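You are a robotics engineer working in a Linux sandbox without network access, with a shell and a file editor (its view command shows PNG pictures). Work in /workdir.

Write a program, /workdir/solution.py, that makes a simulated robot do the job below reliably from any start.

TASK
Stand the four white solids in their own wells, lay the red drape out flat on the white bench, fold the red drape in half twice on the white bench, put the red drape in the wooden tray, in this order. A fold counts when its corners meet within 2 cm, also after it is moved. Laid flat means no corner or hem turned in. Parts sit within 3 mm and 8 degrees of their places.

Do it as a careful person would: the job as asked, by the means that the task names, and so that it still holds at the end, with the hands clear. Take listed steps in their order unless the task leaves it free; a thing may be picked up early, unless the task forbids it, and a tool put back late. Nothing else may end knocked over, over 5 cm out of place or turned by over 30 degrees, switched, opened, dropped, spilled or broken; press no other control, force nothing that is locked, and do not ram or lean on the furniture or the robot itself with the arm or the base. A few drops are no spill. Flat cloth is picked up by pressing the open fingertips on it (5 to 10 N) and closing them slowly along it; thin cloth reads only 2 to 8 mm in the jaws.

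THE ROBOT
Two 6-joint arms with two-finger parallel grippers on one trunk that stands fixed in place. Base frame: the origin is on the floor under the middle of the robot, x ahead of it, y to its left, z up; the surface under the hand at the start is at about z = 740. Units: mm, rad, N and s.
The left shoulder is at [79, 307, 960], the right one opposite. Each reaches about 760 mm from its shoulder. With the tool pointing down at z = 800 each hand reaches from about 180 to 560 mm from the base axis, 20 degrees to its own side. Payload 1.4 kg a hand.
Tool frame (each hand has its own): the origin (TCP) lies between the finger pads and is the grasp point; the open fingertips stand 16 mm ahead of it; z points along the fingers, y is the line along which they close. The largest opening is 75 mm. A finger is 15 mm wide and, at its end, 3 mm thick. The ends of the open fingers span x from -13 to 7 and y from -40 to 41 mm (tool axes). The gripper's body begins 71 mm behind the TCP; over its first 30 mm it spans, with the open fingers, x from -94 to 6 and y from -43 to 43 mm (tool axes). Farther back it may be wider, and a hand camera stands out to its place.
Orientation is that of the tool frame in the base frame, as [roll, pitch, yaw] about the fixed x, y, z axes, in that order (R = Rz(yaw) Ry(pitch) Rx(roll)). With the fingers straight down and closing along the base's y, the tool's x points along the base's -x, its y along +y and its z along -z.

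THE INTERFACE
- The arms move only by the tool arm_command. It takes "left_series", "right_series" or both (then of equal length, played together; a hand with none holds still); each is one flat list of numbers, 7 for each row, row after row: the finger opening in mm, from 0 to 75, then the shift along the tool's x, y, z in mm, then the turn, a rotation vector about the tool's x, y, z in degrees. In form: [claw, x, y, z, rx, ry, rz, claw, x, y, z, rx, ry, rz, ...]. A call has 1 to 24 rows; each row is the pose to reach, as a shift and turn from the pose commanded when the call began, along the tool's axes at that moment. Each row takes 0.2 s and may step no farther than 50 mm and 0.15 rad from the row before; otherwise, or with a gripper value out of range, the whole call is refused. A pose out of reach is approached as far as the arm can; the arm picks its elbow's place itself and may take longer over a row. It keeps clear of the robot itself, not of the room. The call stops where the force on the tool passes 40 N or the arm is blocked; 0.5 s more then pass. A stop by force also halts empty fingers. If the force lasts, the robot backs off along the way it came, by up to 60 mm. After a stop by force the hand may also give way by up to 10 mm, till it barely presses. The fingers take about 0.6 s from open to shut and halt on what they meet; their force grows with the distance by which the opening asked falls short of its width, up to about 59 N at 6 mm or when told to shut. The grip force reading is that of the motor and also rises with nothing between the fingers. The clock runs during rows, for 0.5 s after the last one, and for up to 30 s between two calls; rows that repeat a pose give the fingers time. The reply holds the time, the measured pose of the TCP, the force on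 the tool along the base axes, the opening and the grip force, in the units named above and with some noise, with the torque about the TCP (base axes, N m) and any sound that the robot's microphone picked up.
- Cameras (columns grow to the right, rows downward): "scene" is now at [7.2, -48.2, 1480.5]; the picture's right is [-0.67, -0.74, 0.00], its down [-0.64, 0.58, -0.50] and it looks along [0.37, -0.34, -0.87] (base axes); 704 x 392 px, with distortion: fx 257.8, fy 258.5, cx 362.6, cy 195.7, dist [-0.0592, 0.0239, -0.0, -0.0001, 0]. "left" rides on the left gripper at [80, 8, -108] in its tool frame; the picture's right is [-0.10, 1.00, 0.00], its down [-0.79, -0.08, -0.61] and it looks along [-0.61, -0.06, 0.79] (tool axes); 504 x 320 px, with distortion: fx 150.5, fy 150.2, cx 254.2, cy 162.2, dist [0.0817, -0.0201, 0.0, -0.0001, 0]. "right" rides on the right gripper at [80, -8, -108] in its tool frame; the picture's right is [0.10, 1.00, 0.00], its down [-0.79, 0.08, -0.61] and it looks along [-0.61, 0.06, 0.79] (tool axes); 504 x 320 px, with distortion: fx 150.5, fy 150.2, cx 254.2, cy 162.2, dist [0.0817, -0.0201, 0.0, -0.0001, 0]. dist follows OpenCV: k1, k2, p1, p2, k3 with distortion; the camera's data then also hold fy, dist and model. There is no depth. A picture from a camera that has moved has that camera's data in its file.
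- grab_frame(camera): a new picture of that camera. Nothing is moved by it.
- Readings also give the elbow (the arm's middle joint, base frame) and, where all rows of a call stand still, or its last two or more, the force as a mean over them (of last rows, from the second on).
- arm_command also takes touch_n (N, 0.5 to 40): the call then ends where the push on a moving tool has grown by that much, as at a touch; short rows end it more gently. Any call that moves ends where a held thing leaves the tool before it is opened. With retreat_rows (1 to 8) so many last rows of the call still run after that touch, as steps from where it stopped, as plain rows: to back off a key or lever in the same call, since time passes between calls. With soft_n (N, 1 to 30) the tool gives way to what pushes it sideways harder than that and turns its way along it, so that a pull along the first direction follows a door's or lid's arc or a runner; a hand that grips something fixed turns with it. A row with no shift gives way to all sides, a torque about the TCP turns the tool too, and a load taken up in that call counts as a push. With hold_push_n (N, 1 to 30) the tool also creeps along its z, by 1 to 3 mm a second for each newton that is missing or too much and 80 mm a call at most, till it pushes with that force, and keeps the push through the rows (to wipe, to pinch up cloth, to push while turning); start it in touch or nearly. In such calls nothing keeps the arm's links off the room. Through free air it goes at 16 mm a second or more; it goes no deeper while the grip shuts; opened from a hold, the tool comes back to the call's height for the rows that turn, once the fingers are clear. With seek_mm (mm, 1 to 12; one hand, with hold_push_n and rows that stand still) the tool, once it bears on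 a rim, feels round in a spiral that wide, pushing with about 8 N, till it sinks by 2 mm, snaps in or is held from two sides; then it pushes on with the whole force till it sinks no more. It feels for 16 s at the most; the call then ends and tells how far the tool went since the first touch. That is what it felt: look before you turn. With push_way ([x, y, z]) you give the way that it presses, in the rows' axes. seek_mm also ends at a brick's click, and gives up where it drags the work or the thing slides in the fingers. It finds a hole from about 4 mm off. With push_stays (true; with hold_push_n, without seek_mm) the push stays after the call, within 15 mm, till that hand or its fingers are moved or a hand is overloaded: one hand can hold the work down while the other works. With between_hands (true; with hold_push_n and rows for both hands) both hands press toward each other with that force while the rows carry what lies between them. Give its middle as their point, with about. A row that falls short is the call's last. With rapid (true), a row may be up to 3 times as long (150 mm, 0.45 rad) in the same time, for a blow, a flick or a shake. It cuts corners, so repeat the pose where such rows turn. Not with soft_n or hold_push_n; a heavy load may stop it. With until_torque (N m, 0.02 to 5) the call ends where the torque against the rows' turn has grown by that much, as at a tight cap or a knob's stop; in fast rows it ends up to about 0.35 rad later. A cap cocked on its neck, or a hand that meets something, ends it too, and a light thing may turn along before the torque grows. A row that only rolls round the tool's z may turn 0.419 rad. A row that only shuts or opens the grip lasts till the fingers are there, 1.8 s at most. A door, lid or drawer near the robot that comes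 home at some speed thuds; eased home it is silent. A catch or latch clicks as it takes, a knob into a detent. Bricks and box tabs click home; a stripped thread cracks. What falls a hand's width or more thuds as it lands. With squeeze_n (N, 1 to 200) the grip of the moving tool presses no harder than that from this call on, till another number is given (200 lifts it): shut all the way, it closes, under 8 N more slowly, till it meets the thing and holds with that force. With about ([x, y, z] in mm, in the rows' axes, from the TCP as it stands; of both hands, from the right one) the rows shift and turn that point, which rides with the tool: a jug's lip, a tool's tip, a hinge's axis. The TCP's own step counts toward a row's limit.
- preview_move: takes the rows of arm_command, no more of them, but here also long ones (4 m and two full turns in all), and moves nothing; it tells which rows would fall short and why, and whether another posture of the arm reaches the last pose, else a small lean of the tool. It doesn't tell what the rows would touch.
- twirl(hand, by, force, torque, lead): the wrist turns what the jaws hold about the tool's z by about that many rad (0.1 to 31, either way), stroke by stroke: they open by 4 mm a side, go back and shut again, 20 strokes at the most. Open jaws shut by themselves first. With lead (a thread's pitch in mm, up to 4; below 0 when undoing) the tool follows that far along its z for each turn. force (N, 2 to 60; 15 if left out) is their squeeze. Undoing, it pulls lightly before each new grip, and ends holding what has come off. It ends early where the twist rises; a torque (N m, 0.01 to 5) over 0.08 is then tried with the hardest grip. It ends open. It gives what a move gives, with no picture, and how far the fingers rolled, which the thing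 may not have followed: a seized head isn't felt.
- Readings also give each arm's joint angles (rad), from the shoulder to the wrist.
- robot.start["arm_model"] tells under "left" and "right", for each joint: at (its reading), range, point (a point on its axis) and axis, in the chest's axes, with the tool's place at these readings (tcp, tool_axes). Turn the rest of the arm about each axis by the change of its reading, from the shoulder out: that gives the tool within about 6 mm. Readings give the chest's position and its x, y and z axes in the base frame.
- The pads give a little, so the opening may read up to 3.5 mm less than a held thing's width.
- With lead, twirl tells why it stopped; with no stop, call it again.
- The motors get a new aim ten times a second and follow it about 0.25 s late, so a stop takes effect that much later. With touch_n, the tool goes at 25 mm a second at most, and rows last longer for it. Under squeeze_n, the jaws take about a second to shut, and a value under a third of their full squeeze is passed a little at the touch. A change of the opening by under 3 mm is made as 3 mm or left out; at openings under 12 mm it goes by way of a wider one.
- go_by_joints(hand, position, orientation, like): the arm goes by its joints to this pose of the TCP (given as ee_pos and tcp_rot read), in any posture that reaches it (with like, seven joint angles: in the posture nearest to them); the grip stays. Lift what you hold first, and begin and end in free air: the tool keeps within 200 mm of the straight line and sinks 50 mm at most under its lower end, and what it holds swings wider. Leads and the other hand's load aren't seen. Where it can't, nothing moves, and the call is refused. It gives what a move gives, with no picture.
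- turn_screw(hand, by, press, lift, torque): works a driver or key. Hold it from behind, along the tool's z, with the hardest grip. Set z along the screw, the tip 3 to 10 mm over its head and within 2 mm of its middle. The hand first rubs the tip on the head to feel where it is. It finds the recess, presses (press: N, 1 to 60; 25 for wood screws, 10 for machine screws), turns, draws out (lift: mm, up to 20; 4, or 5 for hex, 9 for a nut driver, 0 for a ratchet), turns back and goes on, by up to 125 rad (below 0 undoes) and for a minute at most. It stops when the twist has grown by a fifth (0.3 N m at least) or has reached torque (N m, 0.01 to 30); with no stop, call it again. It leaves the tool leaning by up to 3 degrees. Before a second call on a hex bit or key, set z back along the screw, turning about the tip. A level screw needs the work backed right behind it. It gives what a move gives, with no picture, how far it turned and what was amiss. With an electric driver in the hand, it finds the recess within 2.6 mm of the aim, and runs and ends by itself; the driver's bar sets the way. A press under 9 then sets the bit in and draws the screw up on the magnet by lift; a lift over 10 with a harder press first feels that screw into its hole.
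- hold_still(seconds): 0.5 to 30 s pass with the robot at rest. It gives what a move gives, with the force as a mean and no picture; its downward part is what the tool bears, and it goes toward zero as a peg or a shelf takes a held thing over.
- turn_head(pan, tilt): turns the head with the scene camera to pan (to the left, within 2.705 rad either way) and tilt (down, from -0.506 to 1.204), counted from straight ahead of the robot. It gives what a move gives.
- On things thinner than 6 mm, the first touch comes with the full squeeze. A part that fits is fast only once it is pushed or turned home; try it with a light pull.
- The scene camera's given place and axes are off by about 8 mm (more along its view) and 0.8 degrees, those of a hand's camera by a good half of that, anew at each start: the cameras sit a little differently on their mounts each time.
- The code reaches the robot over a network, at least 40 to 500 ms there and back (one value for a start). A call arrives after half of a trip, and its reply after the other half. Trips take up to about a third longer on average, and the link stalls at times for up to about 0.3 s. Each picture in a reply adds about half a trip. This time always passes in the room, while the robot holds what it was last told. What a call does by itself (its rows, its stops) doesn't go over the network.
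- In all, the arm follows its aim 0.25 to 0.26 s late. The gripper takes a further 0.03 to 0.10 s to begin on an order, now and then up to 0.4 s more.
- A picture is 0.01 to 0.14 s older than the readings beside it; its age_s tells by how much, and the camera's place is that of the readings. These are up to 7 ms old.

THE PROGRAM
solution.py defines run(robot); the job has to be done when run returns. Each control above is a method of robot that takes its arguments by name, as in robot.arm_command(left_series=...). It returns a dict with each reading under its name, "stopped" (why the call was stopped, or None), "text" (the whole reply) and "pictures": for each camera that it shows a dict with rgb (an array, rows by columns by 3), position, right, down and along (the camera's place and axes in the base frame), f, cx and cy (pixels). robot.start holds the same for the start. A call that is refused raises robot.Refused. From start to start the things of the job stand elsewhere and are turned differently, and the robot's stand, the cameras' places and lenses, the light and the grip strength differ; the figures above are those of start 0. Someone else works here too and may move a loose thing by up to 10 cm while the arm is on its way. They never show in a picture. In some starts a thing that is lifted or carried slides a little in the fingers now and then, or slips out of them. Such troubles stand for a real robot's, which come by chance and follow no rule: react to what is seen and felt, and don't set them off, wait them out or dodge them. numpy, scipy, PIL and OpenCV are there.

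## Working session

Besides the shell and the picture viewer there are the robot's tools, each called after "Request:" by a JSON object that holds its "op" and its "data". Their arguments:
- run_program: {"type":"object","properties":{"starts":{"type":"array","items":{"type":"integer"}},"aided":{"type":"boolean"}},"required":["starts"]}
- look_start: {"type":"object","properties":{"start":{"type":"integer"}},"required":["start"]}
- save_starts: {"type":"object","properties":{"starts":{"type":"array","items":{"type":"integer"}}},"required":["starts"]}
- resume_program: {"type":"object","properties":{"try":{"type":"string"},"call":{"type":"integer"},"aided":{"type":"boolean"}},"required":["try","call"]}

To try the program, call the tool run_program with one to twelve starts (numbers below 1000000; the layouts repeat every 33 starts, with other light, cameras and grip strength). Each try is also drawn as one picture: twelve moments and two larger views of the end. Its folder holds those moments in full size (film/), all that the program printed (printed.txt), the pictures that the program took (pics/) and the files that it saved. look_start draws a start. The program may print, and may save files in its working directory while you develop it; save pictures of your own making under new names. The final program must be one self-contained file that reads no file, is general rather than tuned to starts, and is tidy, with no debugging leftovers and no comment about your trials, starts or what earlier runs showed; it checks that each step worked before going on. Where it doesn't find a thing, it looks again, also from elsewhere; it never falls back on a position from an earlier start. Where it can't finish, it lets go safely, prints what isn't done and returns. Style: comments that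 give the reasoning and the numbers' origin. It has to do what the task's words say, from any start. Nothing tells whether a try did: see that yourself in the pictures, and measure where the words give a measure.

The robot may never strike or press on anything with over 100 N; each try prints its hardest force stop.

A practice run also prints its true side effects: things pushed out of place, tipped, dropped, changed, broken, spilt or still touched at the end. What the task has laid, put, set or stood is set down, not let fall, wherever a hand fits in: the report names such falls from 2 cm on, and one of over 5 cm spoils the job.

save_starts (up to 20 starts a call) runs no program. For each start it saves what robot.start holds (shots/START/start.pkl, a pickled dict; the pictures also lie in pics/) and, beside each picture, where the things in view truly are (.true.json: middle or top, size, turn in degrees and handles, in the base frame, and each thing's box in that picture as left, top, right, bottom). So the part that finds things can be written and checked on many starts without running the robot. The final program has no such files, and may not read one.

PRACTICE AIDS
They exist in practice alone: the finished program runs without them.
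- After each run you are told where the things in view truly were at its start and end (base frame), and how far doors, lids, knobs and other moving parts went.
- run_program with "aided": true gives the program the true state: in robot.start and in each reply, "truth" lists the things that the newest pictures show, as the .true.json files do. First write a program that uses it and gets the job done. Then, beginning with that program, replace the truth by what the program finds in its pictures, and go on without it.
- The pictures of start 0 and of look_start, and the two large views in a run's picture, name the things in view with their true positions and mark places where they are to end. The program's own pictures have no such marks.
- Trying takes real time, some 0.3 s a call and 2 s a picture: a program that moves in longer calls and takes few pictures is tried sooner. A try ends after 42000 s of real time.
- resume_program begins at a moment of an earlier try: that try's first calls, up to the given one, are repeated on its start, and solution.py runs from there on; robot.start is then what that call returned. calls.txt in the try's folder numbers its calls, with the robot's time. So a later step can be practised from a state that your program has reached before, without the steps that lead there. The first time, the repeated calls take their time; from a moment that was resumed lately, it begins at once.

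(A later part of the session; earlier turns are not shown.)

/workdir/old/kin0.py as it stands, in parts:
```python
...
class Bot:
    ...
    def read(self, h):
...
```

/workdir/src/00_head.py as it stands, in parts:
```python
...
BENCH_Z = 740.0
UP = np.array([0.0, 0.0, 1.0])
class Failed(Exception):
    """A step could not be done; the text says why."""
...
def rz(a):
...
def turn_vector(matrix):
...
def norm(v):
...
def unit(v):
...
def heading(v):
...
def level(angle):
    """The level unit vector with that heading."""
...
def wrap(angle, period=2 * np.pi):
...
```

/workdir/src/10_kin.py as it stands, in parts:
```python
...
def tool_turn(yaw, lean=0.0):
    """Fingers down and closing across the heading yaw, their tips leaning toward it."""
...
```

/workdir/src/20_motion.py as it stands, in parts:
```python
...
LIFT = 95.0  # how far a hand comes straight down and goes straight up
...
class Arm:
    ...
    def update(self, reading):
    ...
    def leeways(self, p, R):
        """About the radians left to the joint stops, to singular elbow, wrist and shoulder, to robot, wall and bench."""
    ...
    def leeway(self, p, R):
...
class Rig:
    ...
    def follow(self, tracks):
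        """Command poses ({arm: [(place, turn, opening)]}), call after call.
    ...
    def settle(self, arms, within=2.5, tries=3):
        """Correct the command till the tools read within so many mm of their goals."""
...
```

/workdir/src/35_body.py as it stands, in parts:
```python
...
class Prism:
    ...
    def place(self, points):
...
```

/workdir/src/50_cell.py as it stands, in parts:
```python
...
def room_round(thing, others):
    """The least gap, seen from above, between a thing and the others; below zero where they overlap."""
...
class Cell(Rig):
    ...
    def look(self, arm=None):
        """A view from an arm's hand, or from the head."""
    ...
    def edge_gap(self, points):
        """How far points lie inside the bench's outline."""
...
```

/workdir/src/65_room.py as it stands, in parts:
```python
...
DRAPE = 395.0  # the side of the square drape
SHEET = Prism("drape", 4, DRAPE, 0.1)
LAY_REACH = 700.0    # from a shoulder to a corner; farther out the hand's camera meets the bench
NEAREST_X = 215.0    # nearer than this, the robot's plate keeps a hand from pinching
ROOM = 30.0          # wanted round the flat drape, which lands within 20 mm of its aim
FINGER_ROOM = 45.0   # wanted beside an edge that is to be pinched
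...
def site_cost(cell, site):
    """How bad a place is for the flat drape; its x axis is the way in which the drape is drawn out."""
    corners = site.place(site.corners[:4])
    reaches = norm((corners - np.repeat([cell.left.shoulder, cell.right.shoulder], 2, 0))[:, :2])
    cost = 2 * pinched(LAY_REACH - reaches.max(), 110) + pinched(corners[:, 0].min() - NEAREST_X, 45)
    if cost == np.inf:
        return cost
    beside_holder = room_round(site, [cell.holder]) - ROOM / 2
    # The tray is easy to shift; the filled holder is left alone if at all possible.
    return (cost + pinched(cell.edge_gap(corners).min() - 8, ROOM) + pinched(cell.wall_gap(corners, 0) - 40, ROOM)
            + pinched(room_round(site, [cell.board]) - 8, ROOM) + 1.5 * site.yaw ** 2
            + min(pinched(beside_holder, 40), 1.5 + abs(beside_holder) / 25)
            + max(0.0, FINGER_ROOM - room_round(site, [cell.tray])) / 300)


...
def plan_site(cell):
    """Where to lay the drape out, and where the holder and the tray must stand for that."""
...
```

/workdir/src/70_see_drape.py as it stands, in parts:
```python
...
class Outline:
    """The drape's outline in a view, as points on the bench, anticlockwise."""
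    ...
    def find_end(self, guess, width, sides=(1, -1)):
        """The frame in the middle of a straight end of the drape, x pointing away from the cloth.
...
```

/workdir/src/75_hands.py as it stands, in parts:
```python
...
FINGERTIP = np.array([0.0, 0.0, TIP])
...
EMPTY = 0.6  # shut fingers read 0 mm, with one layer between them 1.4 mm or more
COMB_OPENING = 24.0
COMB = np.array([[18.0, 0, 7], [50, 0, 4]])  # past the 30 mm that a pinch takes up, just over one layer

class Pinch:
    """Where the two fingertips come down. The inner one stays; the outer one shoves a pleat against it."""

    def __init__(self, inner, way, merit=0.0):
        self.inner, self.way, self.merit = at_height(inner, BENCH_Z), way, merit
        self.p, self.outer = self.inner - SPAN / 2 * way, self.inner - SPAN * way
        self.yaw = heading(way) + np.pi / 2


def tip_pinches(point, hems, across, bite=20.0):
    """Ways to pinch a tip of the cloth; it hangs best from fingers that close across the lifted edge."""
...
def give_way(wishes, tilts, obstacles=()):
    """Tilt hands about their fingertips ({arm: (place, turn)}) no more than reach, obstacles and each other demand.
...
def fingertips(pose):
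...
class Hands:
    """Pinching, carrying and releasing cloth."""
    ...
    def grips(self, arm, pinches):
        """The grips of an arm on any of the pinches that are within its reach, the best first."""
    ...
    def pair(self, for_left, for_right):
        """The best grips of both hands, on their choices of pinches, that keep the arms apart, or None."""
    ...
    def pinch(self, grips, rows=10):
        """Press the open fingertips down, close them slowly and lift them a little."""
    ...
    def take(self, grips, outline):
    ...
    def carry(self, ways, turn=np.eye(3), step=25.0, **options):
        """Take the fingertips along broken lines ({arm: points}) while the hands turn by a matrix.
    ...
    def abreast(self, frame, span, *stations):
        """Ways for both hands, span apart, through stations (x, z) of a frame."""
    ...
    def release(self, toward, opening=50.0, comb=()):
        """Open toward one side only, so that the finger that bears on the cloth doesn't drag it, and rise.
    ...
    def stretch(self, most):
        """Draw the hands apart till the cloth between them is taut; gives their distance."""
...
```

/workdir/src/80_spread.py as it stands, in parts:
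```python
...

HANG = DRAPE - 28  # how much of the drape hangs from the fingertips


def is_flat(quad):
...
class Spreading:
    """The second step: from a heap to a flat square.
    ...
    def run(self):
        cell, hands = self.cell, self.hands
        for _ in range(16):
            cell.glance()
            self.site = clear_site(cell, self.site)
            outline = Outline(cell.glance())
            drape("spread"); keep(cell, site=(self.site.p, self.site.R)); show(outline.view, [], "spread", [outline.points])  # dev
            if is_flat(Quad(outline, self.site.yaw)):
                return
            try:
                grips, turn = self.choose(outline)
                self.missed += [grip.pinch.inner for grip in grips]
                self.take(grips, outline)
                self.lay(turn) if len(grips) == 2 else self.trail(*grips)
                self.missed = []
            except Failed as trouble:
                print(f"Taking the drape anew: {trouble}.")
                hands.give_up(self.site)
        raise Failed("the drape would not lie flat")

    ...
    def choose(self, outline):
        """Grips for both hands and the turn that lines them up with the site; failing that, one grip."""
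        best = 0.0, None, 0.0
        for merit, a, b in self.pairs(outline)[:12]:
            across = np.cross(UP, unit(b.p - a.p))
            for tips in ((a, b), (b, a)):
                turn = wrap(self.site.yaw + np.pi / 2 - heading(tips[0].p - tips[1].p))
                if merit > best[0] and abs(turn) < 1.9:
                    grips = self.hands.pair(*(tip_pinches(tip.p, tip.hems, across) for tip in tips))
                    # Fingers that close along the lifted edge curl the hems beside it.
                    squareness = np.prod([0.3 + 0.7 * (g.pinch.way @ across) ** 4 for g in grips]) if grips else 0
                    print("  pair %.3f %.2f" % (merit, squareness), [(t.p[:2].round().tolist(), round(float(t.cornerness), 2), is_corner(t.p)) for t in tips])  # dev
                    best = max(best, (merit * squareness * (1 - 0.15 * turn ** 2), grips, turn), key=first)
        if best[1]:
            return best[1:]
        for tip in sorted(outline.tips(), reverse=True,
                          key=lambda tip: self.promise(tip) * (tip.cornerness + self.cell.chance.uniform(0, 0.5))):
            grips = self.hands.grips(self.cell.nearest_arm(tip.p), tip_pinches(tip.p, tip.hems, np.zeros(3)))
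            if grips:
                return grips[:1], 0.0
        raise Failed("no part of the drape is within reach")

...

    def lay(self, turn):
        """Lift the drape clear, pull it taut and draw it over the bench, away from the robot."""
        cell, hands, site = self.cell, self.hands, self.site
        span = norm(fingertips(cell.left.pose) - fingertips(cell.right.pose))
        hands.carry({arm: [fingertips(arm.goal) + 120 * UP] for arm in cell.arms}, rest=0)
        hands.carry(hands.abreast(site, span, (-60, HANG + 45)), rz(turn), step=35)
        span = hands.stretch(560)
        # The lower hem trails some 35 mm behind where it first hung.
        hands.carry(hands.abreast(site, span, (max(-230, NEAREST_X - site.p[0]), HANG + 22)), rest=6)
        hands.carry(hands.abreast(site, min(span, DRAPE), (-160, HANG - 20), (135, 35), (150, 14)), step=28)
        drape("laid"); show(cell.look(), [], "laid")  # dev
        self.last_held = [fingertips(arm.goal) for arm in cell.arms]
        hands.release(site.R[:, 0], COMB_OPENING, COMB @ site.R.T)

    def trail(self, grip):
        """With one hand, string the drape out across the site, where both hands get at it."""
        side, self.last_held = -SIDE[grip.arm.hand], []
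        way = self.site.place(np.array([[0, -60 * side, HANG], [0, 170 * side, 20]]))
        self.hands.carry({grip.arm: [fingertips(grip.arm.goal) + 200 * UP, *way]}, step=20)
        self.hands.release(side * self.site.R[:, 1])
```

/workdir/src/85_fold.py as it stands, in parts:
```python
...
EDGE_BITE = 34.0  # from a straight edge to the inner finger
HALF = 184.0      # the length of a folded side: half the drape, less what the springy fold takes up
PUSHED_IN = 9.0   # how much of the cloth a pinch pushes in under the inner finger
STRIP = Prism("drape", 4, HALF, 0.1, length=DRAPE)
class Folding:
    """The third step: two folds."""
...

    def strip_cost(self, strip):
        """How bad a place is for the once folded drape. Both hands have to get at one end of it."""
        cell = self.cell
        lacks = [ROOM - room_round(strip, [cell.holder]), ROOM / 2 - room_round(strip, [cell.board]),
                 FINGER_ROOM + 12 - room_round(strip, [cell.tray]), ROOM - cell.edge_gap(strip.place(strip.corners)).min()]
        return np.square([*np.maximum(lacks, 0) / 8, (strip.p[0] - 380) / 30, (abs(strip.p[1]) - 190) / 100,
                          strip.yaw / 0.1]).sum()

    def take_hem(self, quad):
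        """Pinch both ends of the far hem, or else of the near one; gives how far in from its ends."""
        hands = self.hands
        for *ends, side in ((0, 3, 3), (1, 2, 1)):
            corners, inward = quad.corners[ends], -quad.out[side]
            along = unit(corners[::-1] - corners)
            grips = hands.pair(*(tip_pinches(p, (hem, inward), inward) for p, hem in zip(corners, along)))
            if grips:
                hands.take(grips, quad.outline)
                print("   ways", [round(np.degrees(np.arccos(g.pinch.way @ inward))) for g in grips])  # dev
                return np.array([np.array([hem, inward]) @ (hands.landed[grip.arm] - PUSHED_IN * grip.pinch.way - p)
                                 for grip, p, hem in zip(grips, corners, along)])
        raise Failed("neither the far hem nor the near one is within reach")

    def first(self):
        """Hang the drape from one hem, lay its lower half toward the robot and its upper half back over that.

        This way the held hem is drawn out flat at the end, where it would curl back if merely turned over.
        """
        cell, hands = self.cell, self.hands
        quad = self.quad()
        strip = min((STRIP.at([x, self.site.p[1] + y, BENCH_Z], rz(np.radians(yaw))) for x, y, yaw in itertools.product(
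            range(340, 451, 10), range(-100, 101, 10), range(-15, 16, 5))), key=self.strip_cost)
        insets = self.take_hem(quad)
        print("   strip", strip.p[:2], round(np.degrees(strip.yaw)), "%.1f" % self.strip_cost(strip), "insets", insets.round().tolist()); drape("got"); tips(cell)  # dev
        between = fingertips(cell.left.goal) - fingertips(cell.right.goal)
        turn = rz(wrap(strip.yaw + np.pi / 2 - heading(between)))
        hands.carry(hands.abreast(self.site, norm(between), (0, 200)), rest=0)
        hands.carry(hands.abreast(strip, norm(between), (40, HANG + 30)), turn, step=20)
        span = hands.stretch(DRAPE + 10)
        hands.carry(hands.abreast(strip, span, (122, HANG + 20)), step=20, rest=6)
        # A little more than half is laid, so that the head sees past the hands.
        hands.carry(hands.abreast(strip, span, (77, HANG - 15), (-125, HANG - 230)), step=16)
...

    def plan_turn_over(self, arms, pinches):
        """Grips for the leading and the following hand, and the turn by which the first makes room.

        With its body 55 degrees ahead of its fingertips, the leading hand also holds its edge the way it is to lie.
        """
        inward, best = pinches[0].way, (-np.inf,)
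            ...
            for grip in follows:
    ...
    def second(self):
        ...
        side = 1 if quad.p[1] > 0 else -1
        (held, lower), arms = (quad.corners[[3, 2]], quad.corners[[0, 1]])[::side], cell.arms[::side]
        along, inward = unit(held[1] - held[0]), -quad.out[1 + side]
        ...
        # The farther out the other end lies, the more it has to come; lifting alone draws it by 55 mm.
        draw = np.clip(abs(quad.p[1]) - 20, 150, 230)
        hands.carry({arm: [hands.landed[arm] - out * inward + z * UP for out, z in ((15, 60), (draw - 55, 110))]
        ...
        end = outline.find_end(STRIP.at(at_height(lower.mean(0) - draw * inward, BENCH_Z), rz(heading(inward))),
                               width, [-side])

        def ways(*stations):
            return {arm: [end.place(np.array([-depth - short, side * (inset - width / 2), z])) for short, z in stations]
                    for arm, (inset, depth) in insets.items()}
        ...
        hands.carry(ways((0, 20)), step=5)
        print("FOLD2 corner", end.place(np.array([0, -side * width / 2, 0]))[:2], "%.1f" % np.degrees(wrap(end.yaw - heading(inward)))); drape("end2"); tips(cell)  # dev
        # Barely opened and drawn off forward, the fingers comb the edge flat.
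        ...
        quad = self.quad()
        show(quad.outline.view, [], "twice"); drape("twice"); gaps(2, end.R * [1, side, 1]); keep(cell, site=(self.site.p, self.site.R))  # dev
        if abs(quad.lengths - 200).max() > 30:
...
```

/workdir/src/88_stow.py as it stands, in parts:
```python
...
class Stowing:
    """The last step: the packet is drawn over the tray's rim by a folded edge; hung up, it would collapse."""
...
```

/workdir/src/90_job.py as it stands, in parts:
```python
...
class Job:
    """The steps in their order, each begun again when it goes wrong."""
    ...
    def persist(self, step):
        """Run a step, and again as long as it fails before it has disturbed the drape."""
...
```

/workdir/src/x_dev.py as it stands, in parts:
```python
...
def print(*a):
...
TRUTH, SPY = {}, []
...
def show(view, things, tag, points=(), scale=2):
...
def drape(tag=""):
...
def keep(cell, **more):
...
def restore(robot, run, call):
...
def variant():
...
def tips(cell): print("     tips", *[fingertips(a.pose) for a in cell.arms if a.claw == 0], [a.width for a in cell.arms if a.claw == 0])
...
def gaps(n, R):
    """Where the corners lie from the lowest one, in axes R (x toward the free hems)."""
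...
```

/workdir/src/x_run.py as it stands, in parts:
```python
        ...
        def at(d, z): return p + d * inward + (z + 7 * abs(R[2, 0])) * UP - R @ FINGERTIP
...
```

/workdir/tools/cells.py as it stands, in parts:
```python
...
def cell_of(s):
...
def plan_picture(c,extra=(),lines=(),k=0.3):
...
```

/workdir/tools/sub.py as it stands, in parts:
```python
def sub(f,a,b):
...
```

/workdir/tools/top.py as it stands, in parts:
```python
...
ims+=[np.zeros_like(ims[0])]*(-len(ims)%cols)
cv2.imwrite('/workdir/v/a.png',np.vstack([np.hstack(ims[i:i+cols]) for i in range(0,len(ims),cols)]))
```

```bash
cd /workdir; cat src/10_kin.py; cat > /tmp/m.py <<'E'
exec(open('/workdir/tools/cells.py').read())
c=cell_of(3)
for arm in c.arms[1:]:
  for y in range(-520,161,60):
    out=[]
    for yaw in (np.pi/2,-np.pi/2):
      for lean in (-0.4,0,0.4):
        R=tool_turn(yaw,lean)
        ok=[x for x in range(180,640,5) if arm.leeway(np.array([x,y,745.])-R@FINGERTIP,R)>0.05 and arm.leeway(np.array([x,y,745.+LIFT])-R@FINGERTIP,R)>0.05]
        out.append("%3d-%3d"%(ok[0],ok[-1]) if ok else "   -   ")
    print(y,out)
R=tool_turn(np.pi/2); print(c.right.leeways(np.array([250,-85,745.])-R@FINGERTIP,R).round(2).tolist())
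E
python3 /tmp/m.py
```

```text
# ---------------------------------------------------------------- kinematics
# Link lengths and ranges are those of robot.start["arm_model"] with every
# joint turned back to zero; its fixed third joint is left out.

SIDE = {"left": -1.0, "right": 1.0}
SHOULDER = {hand: np.array([60.0, -300.0 * s, 960.0]) for hand, s in SIDE.items()}
Q_LOW = np.array([-2.583, -1.536, 0.035, -1.536, 0.035, -2.059])
Q_HIGH = np.array([3.019, 2.059, 3.054, 1.536, 3.107, 2.059])
SHOULDER_OUT, UPPER_ARM, WRIST = 20.0, 264.0, 74.0
FOREARM = np.array([-60.0, 0.0, 245.0])
HAND = np.array([44.0, 0.0, 166.3])
ELBOW_STRAIGHT = np.arctan2(-FOREARM[0], FOREARM[2])
TIP = 16.0  # the fingertips stand this far ahead of the TCP
PLATE_CENTRE, PLATE_HALF = np.array([35.0, 0.0, 883.0]), np.array([115.0, 410.0, 12.0])
# The room that the robot keeps free round its beam, as preview_move tells it.
BEAM_CENTRE, BEAM_HALF = np.array([30.0, 0.0, 825.0]), np.array([136.0, 437.0, 40.0])


def chain(hand, q):
    """A point on each joint's axis, the axes, and the tool's place and turn."""
    s = SIDE[hand]
    R = rz(s * q[0])
    across = R[:, 1]
    shoulder = SHOULDER[hand] + SHOULDER_OUT * R[:, 0]
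    R = R @ ry(q[1])
    elbow = shoulder + UPPER_ARM * R[:, 2]
    R = R @ ry(q[2])
    wrist = elbow + R @ FOREARM
    R = R @ ry(q[3])
    knuckle, swing = wrist + WRIST * R[:, 2], s * R[:, 0]
    R = R @ rx(s * (q[4] - np.pi / 2)) @ rz(s * q[5])
    points = np.array([SHOULDER[hand], shoulder, elbow, wrist, knuckle, knuckle])
    axes = np.array([s * UP, across, across, across, swing, s * R[:, 2]])
    return points, axes, knuckle + R @ HAND, R


def forward(hand, q):
    return chain(hand, q)[2:]


def jacobian(hand, q, point=None):
    """How a point of the tool (rows 0-2) and its turn (rows 3-5) follow the joints."""
    points, axes, p, _ = chain(hand, q)
    return np.vstack([np.cross(axes, (p if point is None else point) - points).T, axes.T])


def inverse(hand, p, R):
    """Elbow-up joint angles; for a pose too far out, those of the stretched arm."""
    s = SIDE[hand]
    w = p - R @ HAND - SHOULDER[hand]
    azimuth = heading(w)
    M = rz(-azimuth) @ R
    swing = np.arccos(np.clip(s * M[1, 2], -1, 1))
    pitch = np.arctan2(M[0, 2], M[2, 2]) % (2 * np.pi)
    roll = s * heading(((ry(pitch) @ rx(s * (swing - np.pi / 2))).T @ M)[:, 0])
    out = np.hypot(w[0], w[1]) - SHOULDER_OUT - WRIST * np.sin(pitch)
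    up = w[2] - WRIST * np.cos(pitch)
    fore = np.hypot(FOREARM[0], FOREARM[2])
    cosine = (out ** 2 + up ** 2 - UPPER_ARM ** 2 - fore ** 2) / (2 * UPPER_ARM * fore)
    bend = np.arccos(np.clip(cosine, -1, 1))
    lift = np.arctan2(out, up) - np.arctan2(fore * np.sin(bend), UPPER_ARM + fore * np.cos(bend))
    elbow = bend + ELBOW_STRAIGHT
    return np.array([s * azimuth, lift, elbow, pitch - lift - elbow, swing, roll])


def tool_turn(yaw, lean=0.0):
    """Fingers down and closing across the heading yaw, their tips leaning toward it."""
    return rz(yaw) @ ry(np.pi - lean)


def hand_balls(claw):
    """Balls (x, y, z, radius in the tool frame) that cover fingers, body and camera."""
    # Cuts through a finger: z, the x of its sloping edge, half its thickness.
    cuts = [(15, -8, 1), (2, -17, 2), (-12, -26, 3), (-26, -36, 5), (-40, -45, 8), (-58, -58, 11)]
    balls = [(x, s * (claw / 2 + r), z, r) for z, edge, r in cuts
             for x in np.linspace(edge + r, 6 - r / 2, 3) for s in (-1, 1)]
    balls += [(x, y, -94, 26) for x in (-74, -20) for y in (-22, 22)]
    return np.array(balls + [(42, 0, -130, 22), (88, 0, -118, 26), (-44, 0, -150, 38)], float)


OPEN = 75.0
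OPEN_HAND = hand_balls(OPEN)
BEHIND_FINGERS = OPEN_HAND[:, 2] < -70
# The same for upper arm, forearm, wrist and hand, sized by where preview_move lets the arms meet.
LINK_BALLS = [np.array([(0, 0, 60, 50), (0, 0, 130, 45), (0, 0, 200, 55), (0, 0, 264, 65)]),
              np.array([(-55, 0, 60, 50), (-60, 0, 120, 40), (-60, 0, 180, 42), (-60, 0, 245, 50)]),
              np.array([(-60, 0, 30, 40), (-70, 0, 80, 40), (0, 0, 75, 42)]), OPEN_HAND]
LINK_RADII = np.vstack(LINK_BALLS)[:, 3]


def segment_distance(points, a, b):
    parts = np.clip((points - a) @ (b - a) / ((b - a) @ (b - a)), 0, 1)
    return norm(points - a - parts[..., None] * (b - a))


def box_distance(points, half):
    beyond = abs(points) - half
    return norm(np.maximum(beyond, 0)) + np.minimum(beyond.max(-1), 0)


def body_gap(hand, q):
    """Clearance of a hand from the plate that carries the arms, its own arm and the parked one."""
    points, _, p, R = chain(hand, q)
    balls = np.vstack([OPEN_HAND, [(-79, 42, -64, 22), (-79, -42, -64, 22)]])  # with the fingers' roots
    centres = np.vstack([p + balls[:, :3] @ R.T, points[3:5]])
    radii = np.append(balls[:, 3], [40, 40])
    gaps = [box_distance(centres - PLATE_CENTRE, PLATE_HALF), box_distance(centres - BEAM_CENTRE, BEAM_HALF),
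            segment_distance(centres, points[1], points[2]) - 45]
    own, other = SHOULDER[hand], SHOULDER[hand] * [1, -1, 1]
    gaps += [segment_distance(centres, own - 70 * UP, own) - 50,
             segment_distance(centres, other - 70 * UP, other + UPPER_ARM * UP) - 115]
    return (np.min(gaps, 0) - radii).min()


def arm_balls(hand, q):
    """The centres of the balls that cover an arm from its shoulder to its fingers."""
    points, _, p, R = chain(hand, q)
    frames = [(point, rz(SIDE[hand] * q[0]) @ ry(pitch)) for point, pitch in zip(points[1:4], np.cumsum(q[1:4]))]
    return np.vstack([p + balls[:, :3] @ R.T for (p, R), balls in zip(frames + [(p, R)], LINK_BALLS)])


def arms_gap(left, right):
    """Clearance between the arms at these joint angles."""
    return (cdist(arm_balls("left", left), arm_balls("right", right)) - LINK_RADII[:, None] - LINK_RADII).min()
-520 ['315-565', '440-530', '   -   ', '180-400', '210-485', '210-535']
-460 ['250-570', '310-550', '   -   ', '210-465', '235-520', '245-550']
-400 ['250-570', '250-560', '365-535', '245-510', '245-540', '250-560']
-340 ['250-560', '250-560', '250-550', '250-535', '250-555', '250-560']
-280 ['250-545', '250-560', '250-560', '250-555', '250-560', '250-555']
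-220 ['250-520', '250-545', '250-560', '250-565', '250-560', '320-540']
-160 ['250-480', '250-525', '250-555', '250-570', '265-555', '455-515']
-100 ['250-425', '250-500', '250-545', '270-565', '395-535', '   -   ']
-40 ['250-340', '250-460', '250-520', '405-555', '   -   ', '   -   ']
20 ['   -   ', '250-405', '250-490', '   -   ', '   -   ', '   -   ']
80 ['   -   ', '250-330', '250-450', '   -   ', '   -   ', '   -   ']
140 ['   -   ', '   -   ', '250-390', '   -   ', '   -   ', '   -   ']
[2.08, 1.53, 0.93, 1.04, 1.54, 1.43, 0.77, 1.25, 0.92, 0.07, 3.45, 1.27]
```

```bash
cd /workdir; cat > /tmp/m.py <<'E'
exec(open('/workdir/tools/cells.py').read())
NEAREST_X=255.;LAY_REACH=745.
ims=[]
for s in (0,4,7,12,16,20,24,30,3):
    c=cell_of(s)
    try:
        site,goals=plan_site(c); ex=[(site,(0,0,255))]+[(g,(0,200,0)) for t,g in goals.items() if g is not t]
    except Failed as e: print(s,e); ex=[]
    im=plan_picture(c,ex); cv2.putText(im,str(s),(5,20),0,.6,(0,0,0)); ims.append(im)
cv2.imwrite('/workdir/v/a.png',np.vstack([np.hstack(ims[i:i+3]) for i in range(0,9,3)]))
E
timeout 550 python3 /tmp/m.py
```

```text
0 there is no room to lay the drape out
site [ 460. -340.] 0 7.91 16 [array([ 24., 108.]), array([-86.67,   0.  ])]
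7 there is no room to lay the drape out
site [ 460. -310.] 0 2.94 1 [array([0., 0.]), array([-121.33,    0.  ])]
site [ 460. -250.] 0 5.58 1 [array([12., 84.]), array([-34.67,   0.  ])]
site [ 460. -240.] 0 8.43 1 [array([ 96., 132.]), array([-69.33, -17.33])]
site [ 460. -320.] 0 7.79 3 [array([ 24., 108.]), array([-86.67,   0.  ])]
30 there is no room to lay the drape out
site [490. 100.] 0 0.13 1 [array([0., 0.]), array([0., 0.])]
```

View /workdir/v/a.png

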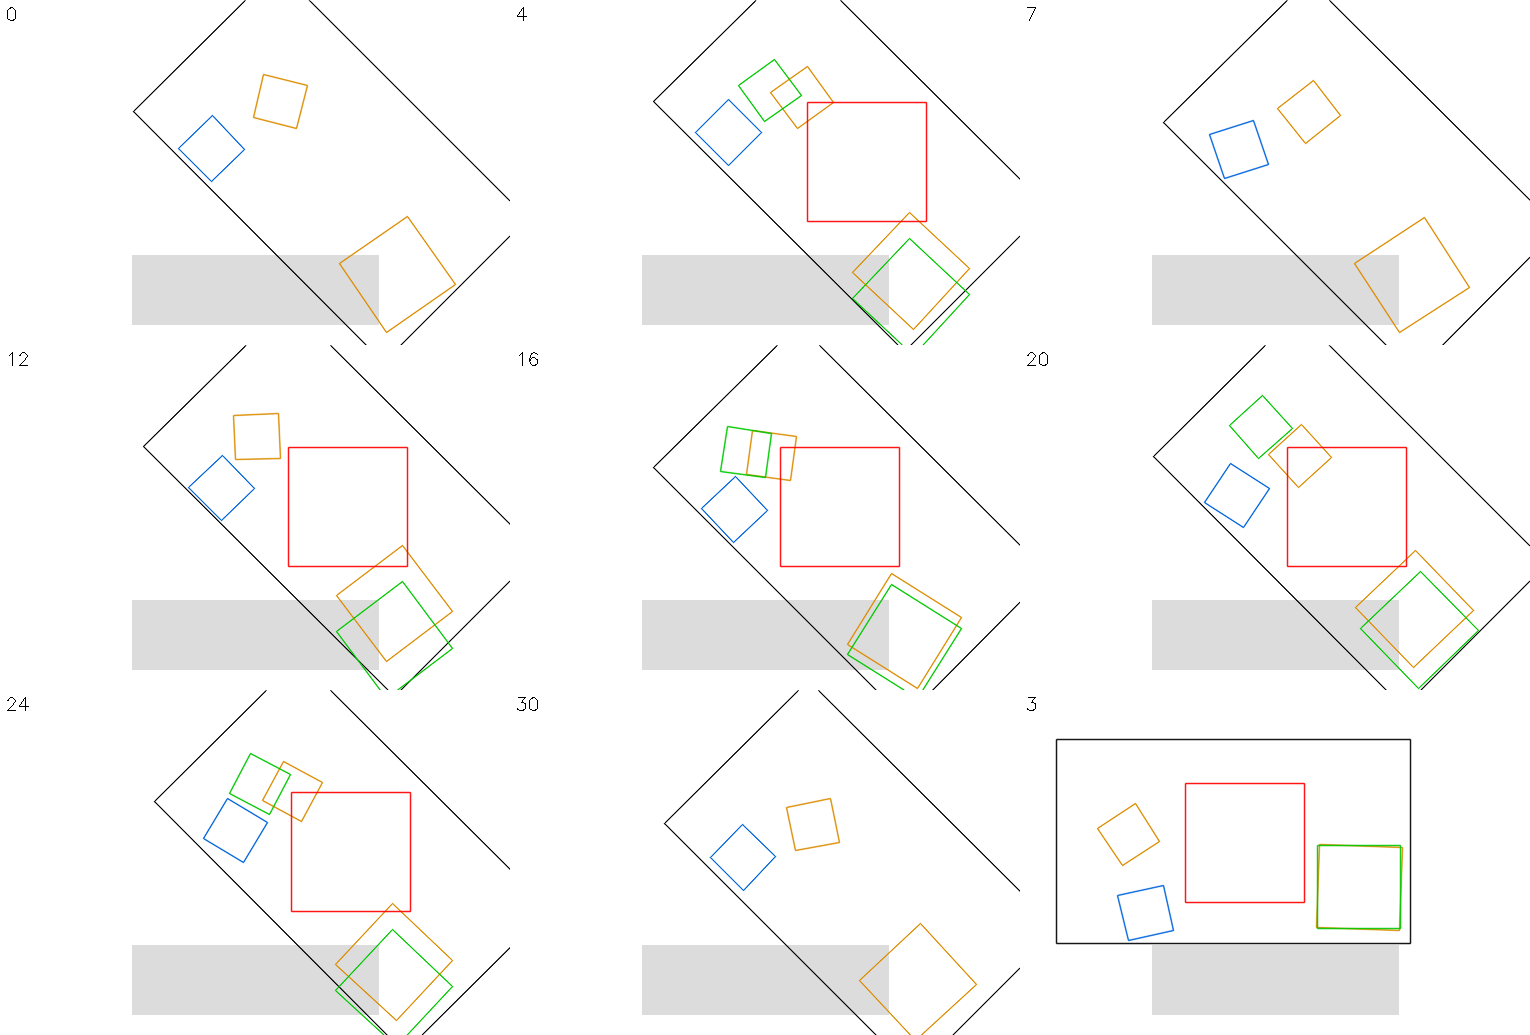

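```bash
cd /workdir; fs=""; for s in 100 102 103 104 106; do fs="$fs $(ls runs/067_start$s/dbg_*_spread.pkl | head -5 | tr '\n' ' ')"; n=$(ls runs/067_start$s/dbg_*_spread.pkl | wc -l); echo $s $n; grep "SEATED\|DRAPE spread" runs/067_start$s/log.txt | head -6 | sed 's/.*open/open/' | tr '\n' ';'; echo; done; python3 tools/top.py 5 300 320 $fs
```

```text
100 7
SEATED call 180 real 249;open 0.23 top 811.0 call 197 real 273;open 0.72 top 768.0 call 228 real 422;open 0.69 top 772.0 call 254 real 566;open 0.69 top 772.0 call 266 real 584;open 0.81 top 767.0 call 291 real 754;
102 16
SEATED call 253 real 344;open 0.25 top 808.0 call 271 real 370;open 0.67 top 766.0 call 307 real 535;open 0.97 top 760.0 call 331 real 697;open 0.91 top 762.0 call 356 real 812;open 0.89 top 765.0 call 380 real 998;
103 16
SEATED call 253 real 397;open 0.24 top 808.0 call 288 real 460;open 0.65 top 771.0 call 321 real 741;open 0.65 top 771.0 call 332 real 762;open 0.65 top 771.0 call 343 real 782;open 0.65 top 771.0 call 354 real 801;
104 16
SEATED call 183 real 281;open 0.24 top 815.0 call 202 real 321;open 0.28 top 780.0 call 245 real 488;open 0.63 top 772.0 call 272 real 723;open 0.96 top 760.0 call 297 real 872;open 0.95 top 758.0 call 327 real 1107;
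106 12
SEATED call 561 real 901;open 0.24 top 806.0 call 593 real 990;open 0.25 top 799.0 call 619 real 1177;open 0.82 top 783.0 call 649 real 1479;open 0.98 top 756.0 call 673 real 1644;open 0.25 top 764.0 call 745 real 2118;
```

View /workdir/v/a.png

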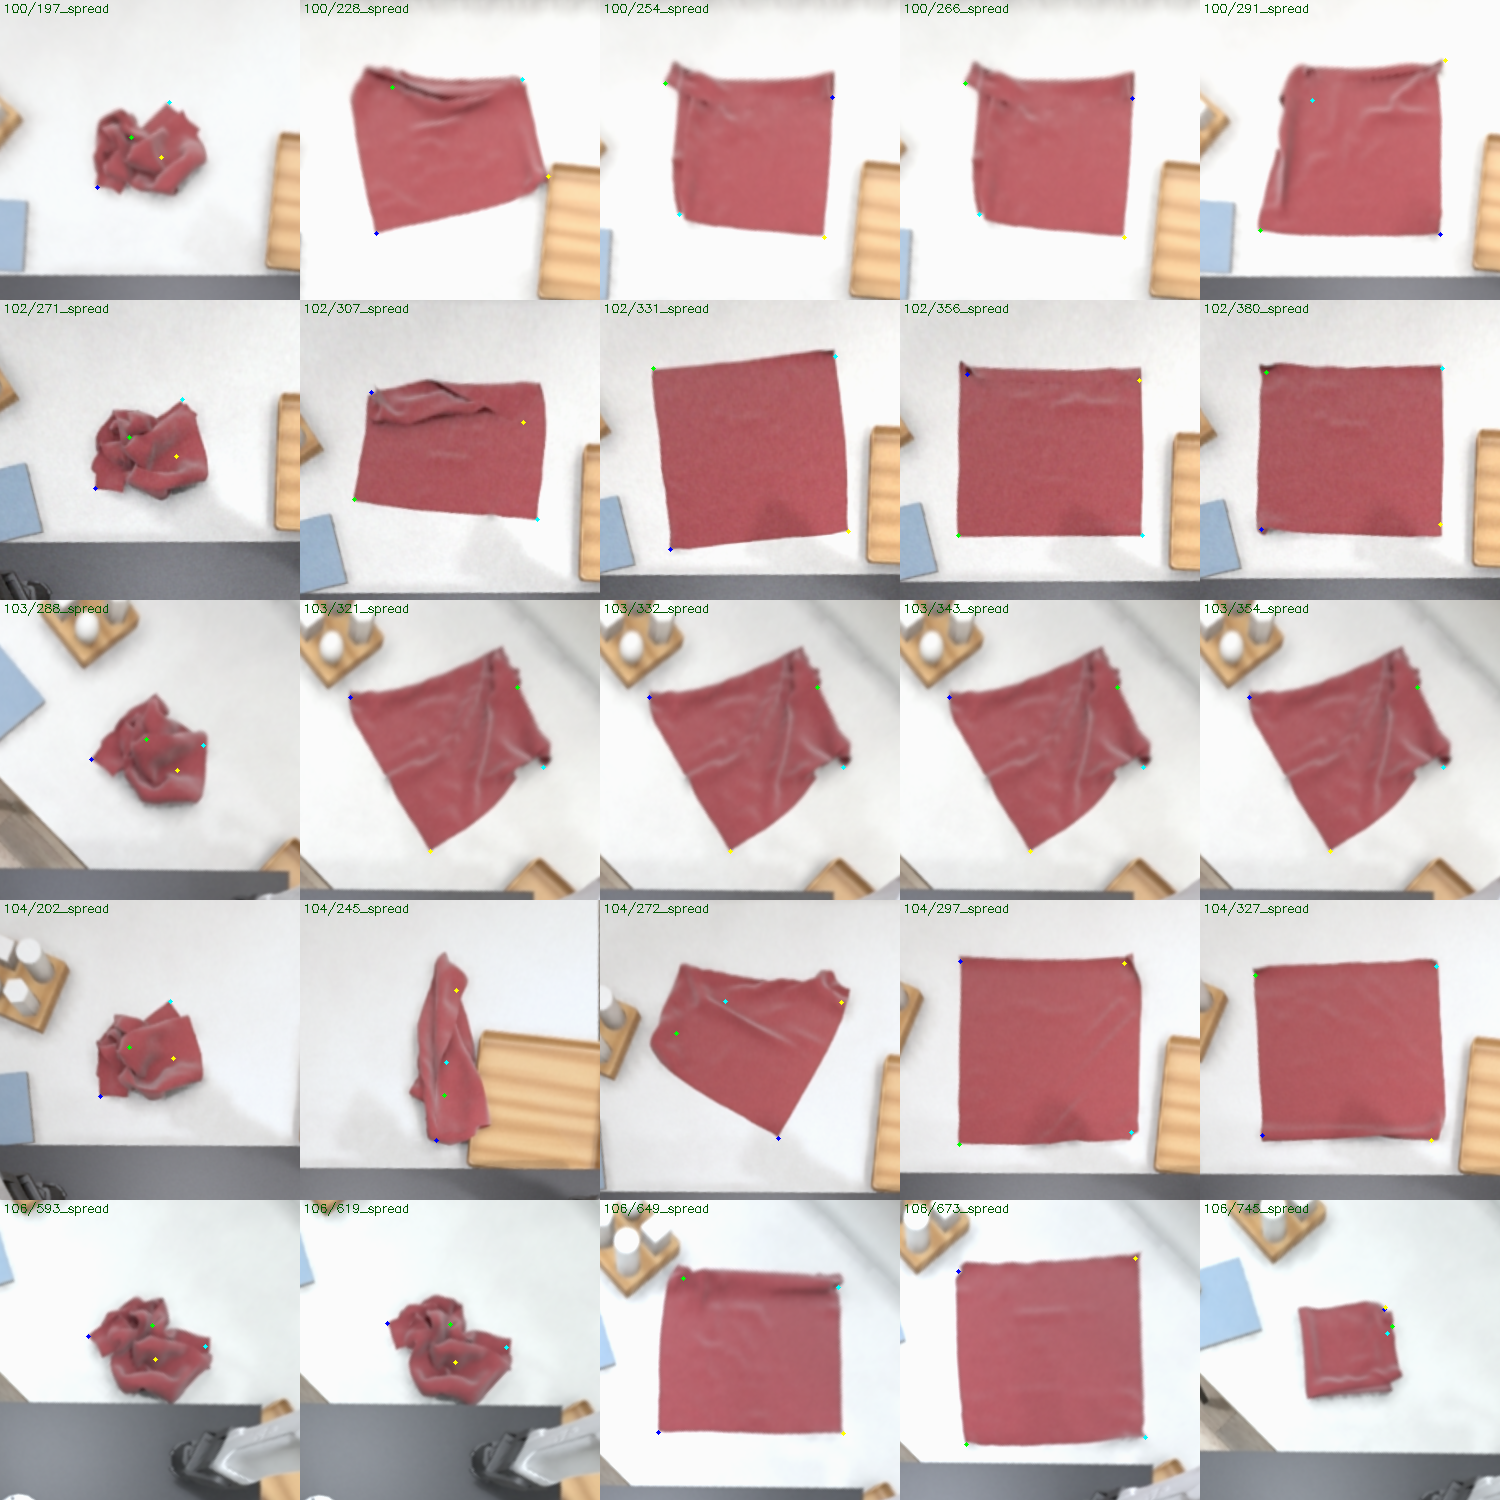

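```bash
cd /workdir; cat > /tmp/m.py <<'E'
exec(open('/workdir/tools/cells.py').read())
import builtins
c=cell_of(3); c.tray=c.tray.at([300,-900,754]); c.holder=c.holder.at([300,900,754]); c.board=c.board.at([300,900,744]); c.solids={}
h=Hands(c); f=Folding(h,None)
P=builtins.print
def print(*a): pass
for hem in (260,290):
  for yend in (-150,-100,-50,0,50,100):
    inward=np.array([0,1.,0]); along=np.array([1.,0,0]); held=[np.array([hem,yend,740.]),np.array([hem+190,yend,740.])]
    pinches=[Pinch(p+EDGE_BITE*inward,inward) for p in (held[0]+34*along,held[1]-40*along)]
    try: lead,turn,follow=f.plan_turn_over(c.arms,pinches)
    except Failed: P(hem,yend,'no',[len(h.grips(a,[p])) for a,p in zip(c.arms,pinches)]); continue
    out=[]
    tilts=np.zeros(6)
    for dy,z in ((0,40),(-70,90),(-145,110),(-80,130),(-20,145),(60,135),(110,70),(140,20)):
        tilts,j,lack=give_way({lead.arm:(lead.pinch.inner+dy*inward+z*UP,turn@lead.R),follow.arm:(follow.pinch.inner+dy*inward+z*UP,follow.R)},tilts)
        if dy in (-145,140): out.append("%s %.2f"%(np.degrees(tilts).round(),lack))
    P(hem,yend,'lead',np.degrees([lead.yaw,lead.lean]).round(),np.degrees(turn_vector(turn)).round(),'follow',np.degrees([follow.yaw,follow.lean]).round(),*out)
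E
timeout 550 python3 /tmp/m.py
```

```text
260 -150 lead [-180.    0.] [-55.   0.   0.] follow [0. 0.] [0. 0. 0. 0. 0. 0.] 0.00 [-12.  18.   6.   0.   0.   0.] 0.01
260 -100 lead [ 0. -5.] [-55.   0.   0.] follow [0. 0.] [-5. -2.  3.  5.  5. -1.] 0.00 [-6.  1.  1. 11.  3. -3.] 0.00
260 -50 lead [ 0. -5.] [-55.   0.   0.] follow [0. 0.] [-5. -2.  3.  5.  5. -1.] 0.00 [-7. -0.  1. 14. -4. -2.] 0.00
260 0 lead [ 0. -5.] [-55.   0.   0.] follow [-0.  0.] [-5. -2.  2.  5.  5. -1.] 0.00 [ -5.   1.   1.  19. -11.  -2.] 0.00
260 50 lead [ 0. -5.] [-55.   0.   0.] follow [ 0. 10.] [-8. -3.  4.  8.  5. -1.] 0.00 [-6. -4. -2. 23. -9. -3.] 0.00
260 100 lead [-0. -5.] [-55.   0.   0.] follow [-0. 20.] [-10.   0.   5.  10.   4.   0.] 0.00 [-7. -3. -1. 33. -4.  1.] 0.00
290 -150 lead [-180.  -15.] [-55.   0.   0.] follow [-0.  0.] [0. 0. 0. 0. 0. 0.] 0.00 [-1. 12.  4.  2. -3. -0.] 0.00
290 -100 lead [0. 5.] [-55.   0.   0.] follow [0. 0.] [0. 0. 0. 0. 0. 0.] 0.00 [-0. -1.  0.  7. -7. -1.] 0.00
290 -50 lead [0. 0.] [-55.   0.   0.] follow [0. 0.] [-1. -3.  2.  1.  2. -1.] 0.00 [ -2.  -2.   1.  14. -11.  -1.] 0.00
290 0 lead [-0.  0.] [-55.   0.   0.] follow [-0.  5.] [-2. -4.  2.  3.  2. -1.] 0.00 [ -2.  -2.   1.  18. -13.  -1.] 0.00
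290 50 lead [-0.  0.] [-55.   0.   0.] follow [ 0. 15.] [-5. -5.  4.  5.  3.  1.] 0.00 [-3. -2.  1. 26. -9.  2.] 0.00
290 100 lead [-0.  0.] [-55.   0.   0.] follow [ 0. 25.] [-9. -2.  4.  8.  5.  4.] 0.00 [ -8.  -0.   3.  30. -10.  11.] 0.00
```

```bash
cd /workdir; cp -r src old/src_ctx9; cat > /tmp/e.py <<'E'
exec(open('/workdir/tools/sub.py').read())
f='65_room.py'
sub(f,'''LAY_REACH = 700.0    # from a shoulder to a corner; farther out the hand's camera meets the bench
NEAREST_X = 215.0    # nearer than this, the robot's plate keeps a hand from pinching''','''LAY_REACH = 755.0    # from a shoulder to a corner over which the hand can still hold the drape up
NEAREST_X = 252.0    # nearer than this, the robot's beam keeps an upright hand from the hem''')
sub(f,"NEAREST_X, 45)","NEAREST_X, 20)")
f='75_hands.py'
between(f,"COMB_OPENING = 24.0","\n\nclass Pinch","") if 0 else None
f='80_spread.py'
sub(f,'''                grips, turn = self.choose(outline)
                self.missed += [grip.pinch.inner for grip in grips]
                self.take(grips, outline)
                self.lay(turn) if len(grips) == 2 else self.trail(*grips)''','''                grips, turn, is_hem = self.choose(outline)
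                self.missed += [grip.pinch.inner for grip in grips]
                self.take(grips, outline)
                self.lay(turn, is_hem) if len(grips) == 2 else self.trail(*grips)''')
sub(f,'''        best = 0.0, None, 0.0
''','''        best = 0.0, None
''')
sub(f,'''                    best = max(best, (merit * squareness * (1 - 0.15 * turn ** 2), grips, turn), key=first)''',
'''                    # With the left hand at a, the cloth lies beyond the hands.
                    is_hem = tips[0] is a and min(a.cornerness, b.cornerness) > 0.1
                    worth = merit * squareness * (1 - 0.15 * turn ** 2) * (1 if tips[0] is a else 0.5)
                    best = max(best, (worth, grips, turn, is_hem), key=first)''')
sub(f,"return grips[:1], 0.0","return grips[:1], 0.0, False")
between(f,"    def lay(self, turn):","    def trail(",'''    def lay(self, turn, is_hem):
        """Lift the drape clear, pull it taut and draw it over the bench.

        Drawn away from the robot, its free corners come to lie near, where they are easy to pinch.
        But a pinched hem is doubled toward the outer finger and only springs flat if that finger
        leads. So a whole hem is drawn toward the robot.
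        """
        cell, hands, site = self.cell, self.hands, self.site
        span = norm(fingertips(cell.left.pose) - fingertips(cell.right.pose))
        hands.carry({arm: [fingertips(arm.goal) + 120 * UP] for arm in cell.arms}, rest=0)
        hands.carry(hands.abreast(site, span, (40 if is_hem else -60, HANG + 45)), rz(turn), step=35)
        span = hands.stretch(560)
        if is_hem and abs(span - HEM_SPAN) < 22:
            way, stations = -1, [(193, HANG + 22), (125, HANG - 20), (-157, 35), (-172, 6)]
        else:
            way, stations = 1, [(-195, HANG + 22), (-135, HANG - 20), (110, 40), (120, 25)]
        hands.carry(hands.abreast(site, span, stations[0]), rest=6)
        hands.carry(hands.abreast(site, min(span, DRAPE), *stations[1:]), step=28)
        drape("laid %d" % way); tips(cell)  # dev
        self.last_held = [fingertips(arm.goal) for arm in cell.arms]
        hands.release(way * site.R[:, 0])

''')
sub(f,'''HANG = DRAPE - 28  # how much of the drape hangs from the fingertips
''','''HANG = DRAPE - 28      # how much of the drape hangs from the fingertips
HEM_SPAN = DRAPE - 25  # and how much of a hem lies between them
''')
f='85_fold.py'
between(f,"    def strip_cost(","    def plan_turn_over(",'''    def strip_cost(self, strip):
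        """How bad a place is for the once folded drape. Both hands have to get at one end of it."""
        cell = self.cell
        lacks = [ROOM - room_round(strip, [cell.holder]), ROOM / 2 - room_round(strip, [cell.board]),
                 FINGER_ROOM + 12 - room_round(strip, [cell.tray]), ROOM - cell.edge_gap(strip.place(strip.corners)).min(),
                 NEAREST_X + 15 - strip.place(strip.corners)[:, 0].min()]
        return np.square([*np.maximum(lacks, 0) / 8, (strip.p[0] - 375) / 30, (abs(strip.p[1]) - 110) / 100,
                          strip.yaw / 0.1]).sum()

    def take_hem(self, quad):
        """Pinch both ends of the near hem; gives how far in from its ends and from its edge."""
        hands, corners, inward = self.hands, quad.corners[1:3], -quad.out[1]
        along = unit(corners[::-1] - corners)
        grips = hands.pair(*(tip_pinches(p, (hem, inward), 3 * inward) for p, hem in zip(corners, along)))
        if not grips:
            raise Failed("the near hem is out of reach")
        hands.take(grips, quad.outline)
        print("   ways", [round(np.degrees(np.arccos(g.pinch.way @ inward))) for g in grips])  # dev
        return np.array([np.array([hem, inward]) @ (hands.landed[grip.arm] - p)
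                         for grip, p, hem in zip(grips, corners, along)])

    def first(self):
        """Hang the drape from its near hem, lay its lower half away from the robot and its upper half back over that.

        This way the outer fingers lead at the end; merely turned over, the held hem would stay doubled.
        """
        cell, hands = self.cell, self.hands
        quad = self.quad()
        strip = min((STRIP.at([x, self.site.p[1] + y, BENCH_Z], rz(np.radians(yaw))) for x, y, yaw in itertools.product(
            range(340, 451, 10), range(-150, 151, 10), range(-15, 16, 5))), key=self.strip_cost)
        insets = self.take_hem(quad)
        print("   strip", strip.p[:2], round(np.degrees(strip.yaw)), "%.1f" % self.strip_cost(strip), "insets", insets.round().tolist())  # dev
        between = fingertips(cell.left.goal) - fingertips(cell.right.goal)
        turn = rz(wrap(strip.yaw + np.pi / 2 - heading(between)))
        hands.carry(hands.abreast(self.site, norm(between), (-110, 200)), rest=0)
        hands.carry(hands.abreast(strip, norm(between), (0, HANG + 30)), turn, step=20)
        span = hands.stretch(DRAPE + 10)
        hands.carry(hands.abreast(strip, span, (-122, HANG + 20)), step=20, rest=6)
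        # A little more than half is laid, so that the head sees past the hands.
        hands.carry(hands.abreast(strip, span, (-77, HANG - 15), (125, HANG - 230)), step=16)
        outline = Outline(cell.look())
        show(outline.view, [], "mid"); drape("mid")  # dev
        hem = outline.find_end(strip.at(strip.place(-HALF / 2 * level(0)), rz(strip.yaw + np.pi)), DRAPE - 5)
        aside = (insets[0, 0] - insets[1, 0]) / 2

        def ways(*stations):
            # A few millimetres more than the span keep the held hem taut.
            return {arm: [hem.place(np.array([-FLAP - short, aside + side * (span / 2 + 3), z]))
                          for short, z in stations] for arm, side in zip(cell.arms, (-1, 1))}

        hands.carry(ways((150, 150), (45, 60), (16, 20)), rz(hem.yaw + np.pi - strip.yaw), step=16)
        cell.settle(cell.arms)
        hands.carry(ways((0, 9)), step=5)
        show(cell.look(), [], "end"); print("FOLD1 hem", hem.p[:2], "%.1f span %.1f" % (np.degrees(hem.yaw), span)); inframe(cell, hem)  # dev
        hands.release(hem.R[:, 0])
        quad = self.quad()
        show(quad.outline.view, [], "once"); drape("once"); inframe(cell, hem); gaps(1, hem.R); keep(cell, site=(self.site.p, self.site.R))  # dev
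        if abs(quad.lengths - [HALF, DRAPE, HALF, DRAPE]).max() > 30:
            raise Failed("the corners of the first fold do not meet")

''')
sub(f,"PUSHED_IN = 9.0 ","FLAP = 25.0       # how far beyond the fingertips a pinched hem comes to lie\nPUSHED_IN = 9.0 ")
sub(f,"(quad.corners[[3, 2]], quad.corners[[0, 1]])","(quad.corners[[2, 3]], quad.corners[[1, 0]])")
sub(f,"draw = np.clip(abs(quad.p[1]) - 20, 150, 230)","draw = 190")
sub(f,"width, [-side])","width, [side])")
sub(f,"side * (inset - width / 2)","side * (width / 2 - inset)")
sub(f,'''drape("end2"); tips(cell)''','''cell.look(); inframe(cell, end)''')
sub(f,'''drape("twice"); gaps''','''drape("twice"); inframe(cell, end); gaps''')
E
python3 /tmp/e.py; cat tools/sub.py; cat >> src/x_dev.py <<'E'
def inframe(cell, f):
    if "red drape" in TRUTH: print("   FRAME corners", *((np.array(TRUTH["red drape"]["own_corners"]) - f.p) @ f.R).round(), "tips", *[((fingertips(a.pose) - f.p) @ f.R).round() for a in cell.arms if a.claw == 0])
E
cat > src/x_run.py <<'E'


def main(robot):
    v = variant(); globals().update(v.get("g", {}))
    c, more = restore(robot, v["run"], v["call"])
    job = Job.__new__(Job); job.cell = c; job.hands = Hands(c); job.spreading = Spreading(job.hands); job.spreading.site = SHEET.at(*more["site"])
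    if "site" in v: job.spreading.site.p[:2] = v["site"]
    f = Folding(job.hands, job.spreading.site)
    if "s" in v["do"]: job.spreading.run()
    if "1" in v["do"]: job.persist(f.first)
    if "2" in v["do"]: spine = job.persist(f.second)
    if "t" in v["do"]: job.persist(Stowing(job.hands, spine).run)
E
sed -i 's/for _ in range(16):/for _ in range(LAYS):/; s/^HANG = DRAPE - 28 .*/LAYS = 4\n&/' src/80_spread.py
tools/b.sh x_dev.py x_run.py; echo 'run="067_start102",call=307,site=(470,100),do="s12t"' > /tmp/variants
```

```text
def sub(f,a,b):
    f='/workdir/src/'+f
    s=open(f).read(); assert s.count(a)==1,(f,a,s.count(a)); open(f,'w').write(s.replace(a,b))
def between(f,a,b,new):
    p='/workdir/src/'+f; s=open(p).read(); i=s.index(a); j=s.index(b,i) if b else len(s)
    open(p,'w').write(s[:i]+new+s[j:])
2699 lines
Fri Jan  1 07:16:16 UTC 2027
```

Request:
{"op": "resume_program", "data": {"try": "067_start102", "call": 307, "aided": true}}

```text
start 102: the program ran to its end; ended at 692 s after 85 calls; force stops 0; side effects: none; picture: runs/071_start102/film.png
truly, at the start (base frame, mm): wooden holder middle [518.0, 488.0, 752.0], turned 123.0 degrees; white cube middle [228.0, 381.0, 770.0], turned -77.0 degrees; white cylinder middle [336.0, 376.0, 783.0], turned 109.0 degrees; white six-sided prism middle [278.0, 503.0, 779.0], turned -68.0 degrees; white ball middle [209.0, 463.0, 774.0], turned -77.0 degrees; red drape middle [380.0, 122.0, 759.0], its own corners [[412.0, 154.0, 741.0], [303.0, 226.0, 741.0], [370.0, 54.0, 741.0], [491.0, 42.0, 741.0]], 25% lying open; white bench top [496.0, 140.0, 740.0], turned 90.0 degrees; drape tray top [343.0, -281.0, 745.0], turned -92.0 degrees; parts board middle [257.0, 431.0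, 747.0], turned -77.0 degrees; wooden tray middle [343.0, -281.0, 754.0], turned -92.0 degrees
truly, at the end (base frame, mm): wooden holder middle [516.0, 488.0, 752.0], turned 123.0 degrees; white cube middle [567.0, 478.0, 770.0], turned -57.0 degrees; white cylinder middle [505.0, 435.0, 783.0], turned 170.0 degrees; white six-sided prism middle [462.0, 500.0, 779.0], turned -57.0 degrees; white ball middle [527.0, 541.0, 781.0], turned -62.0 degrees; red drape middle [475.0, 138.0, 745.0], its own corners [[363.0, 284.0, 741.0], [290.0, -38.0, 741.0], [605.0, -45.0, 754.0], [612.0, 219.0, 744.0]], 66% lying open; white bench top [496.0, 140.0, 740.0], turned 90.0 degrees; drape tray top [346.0, -297.0, 745.0], turned -92.0 degrees; parts board middle [265.0, 431.0, 747.0], turned -77.0 degrees
```

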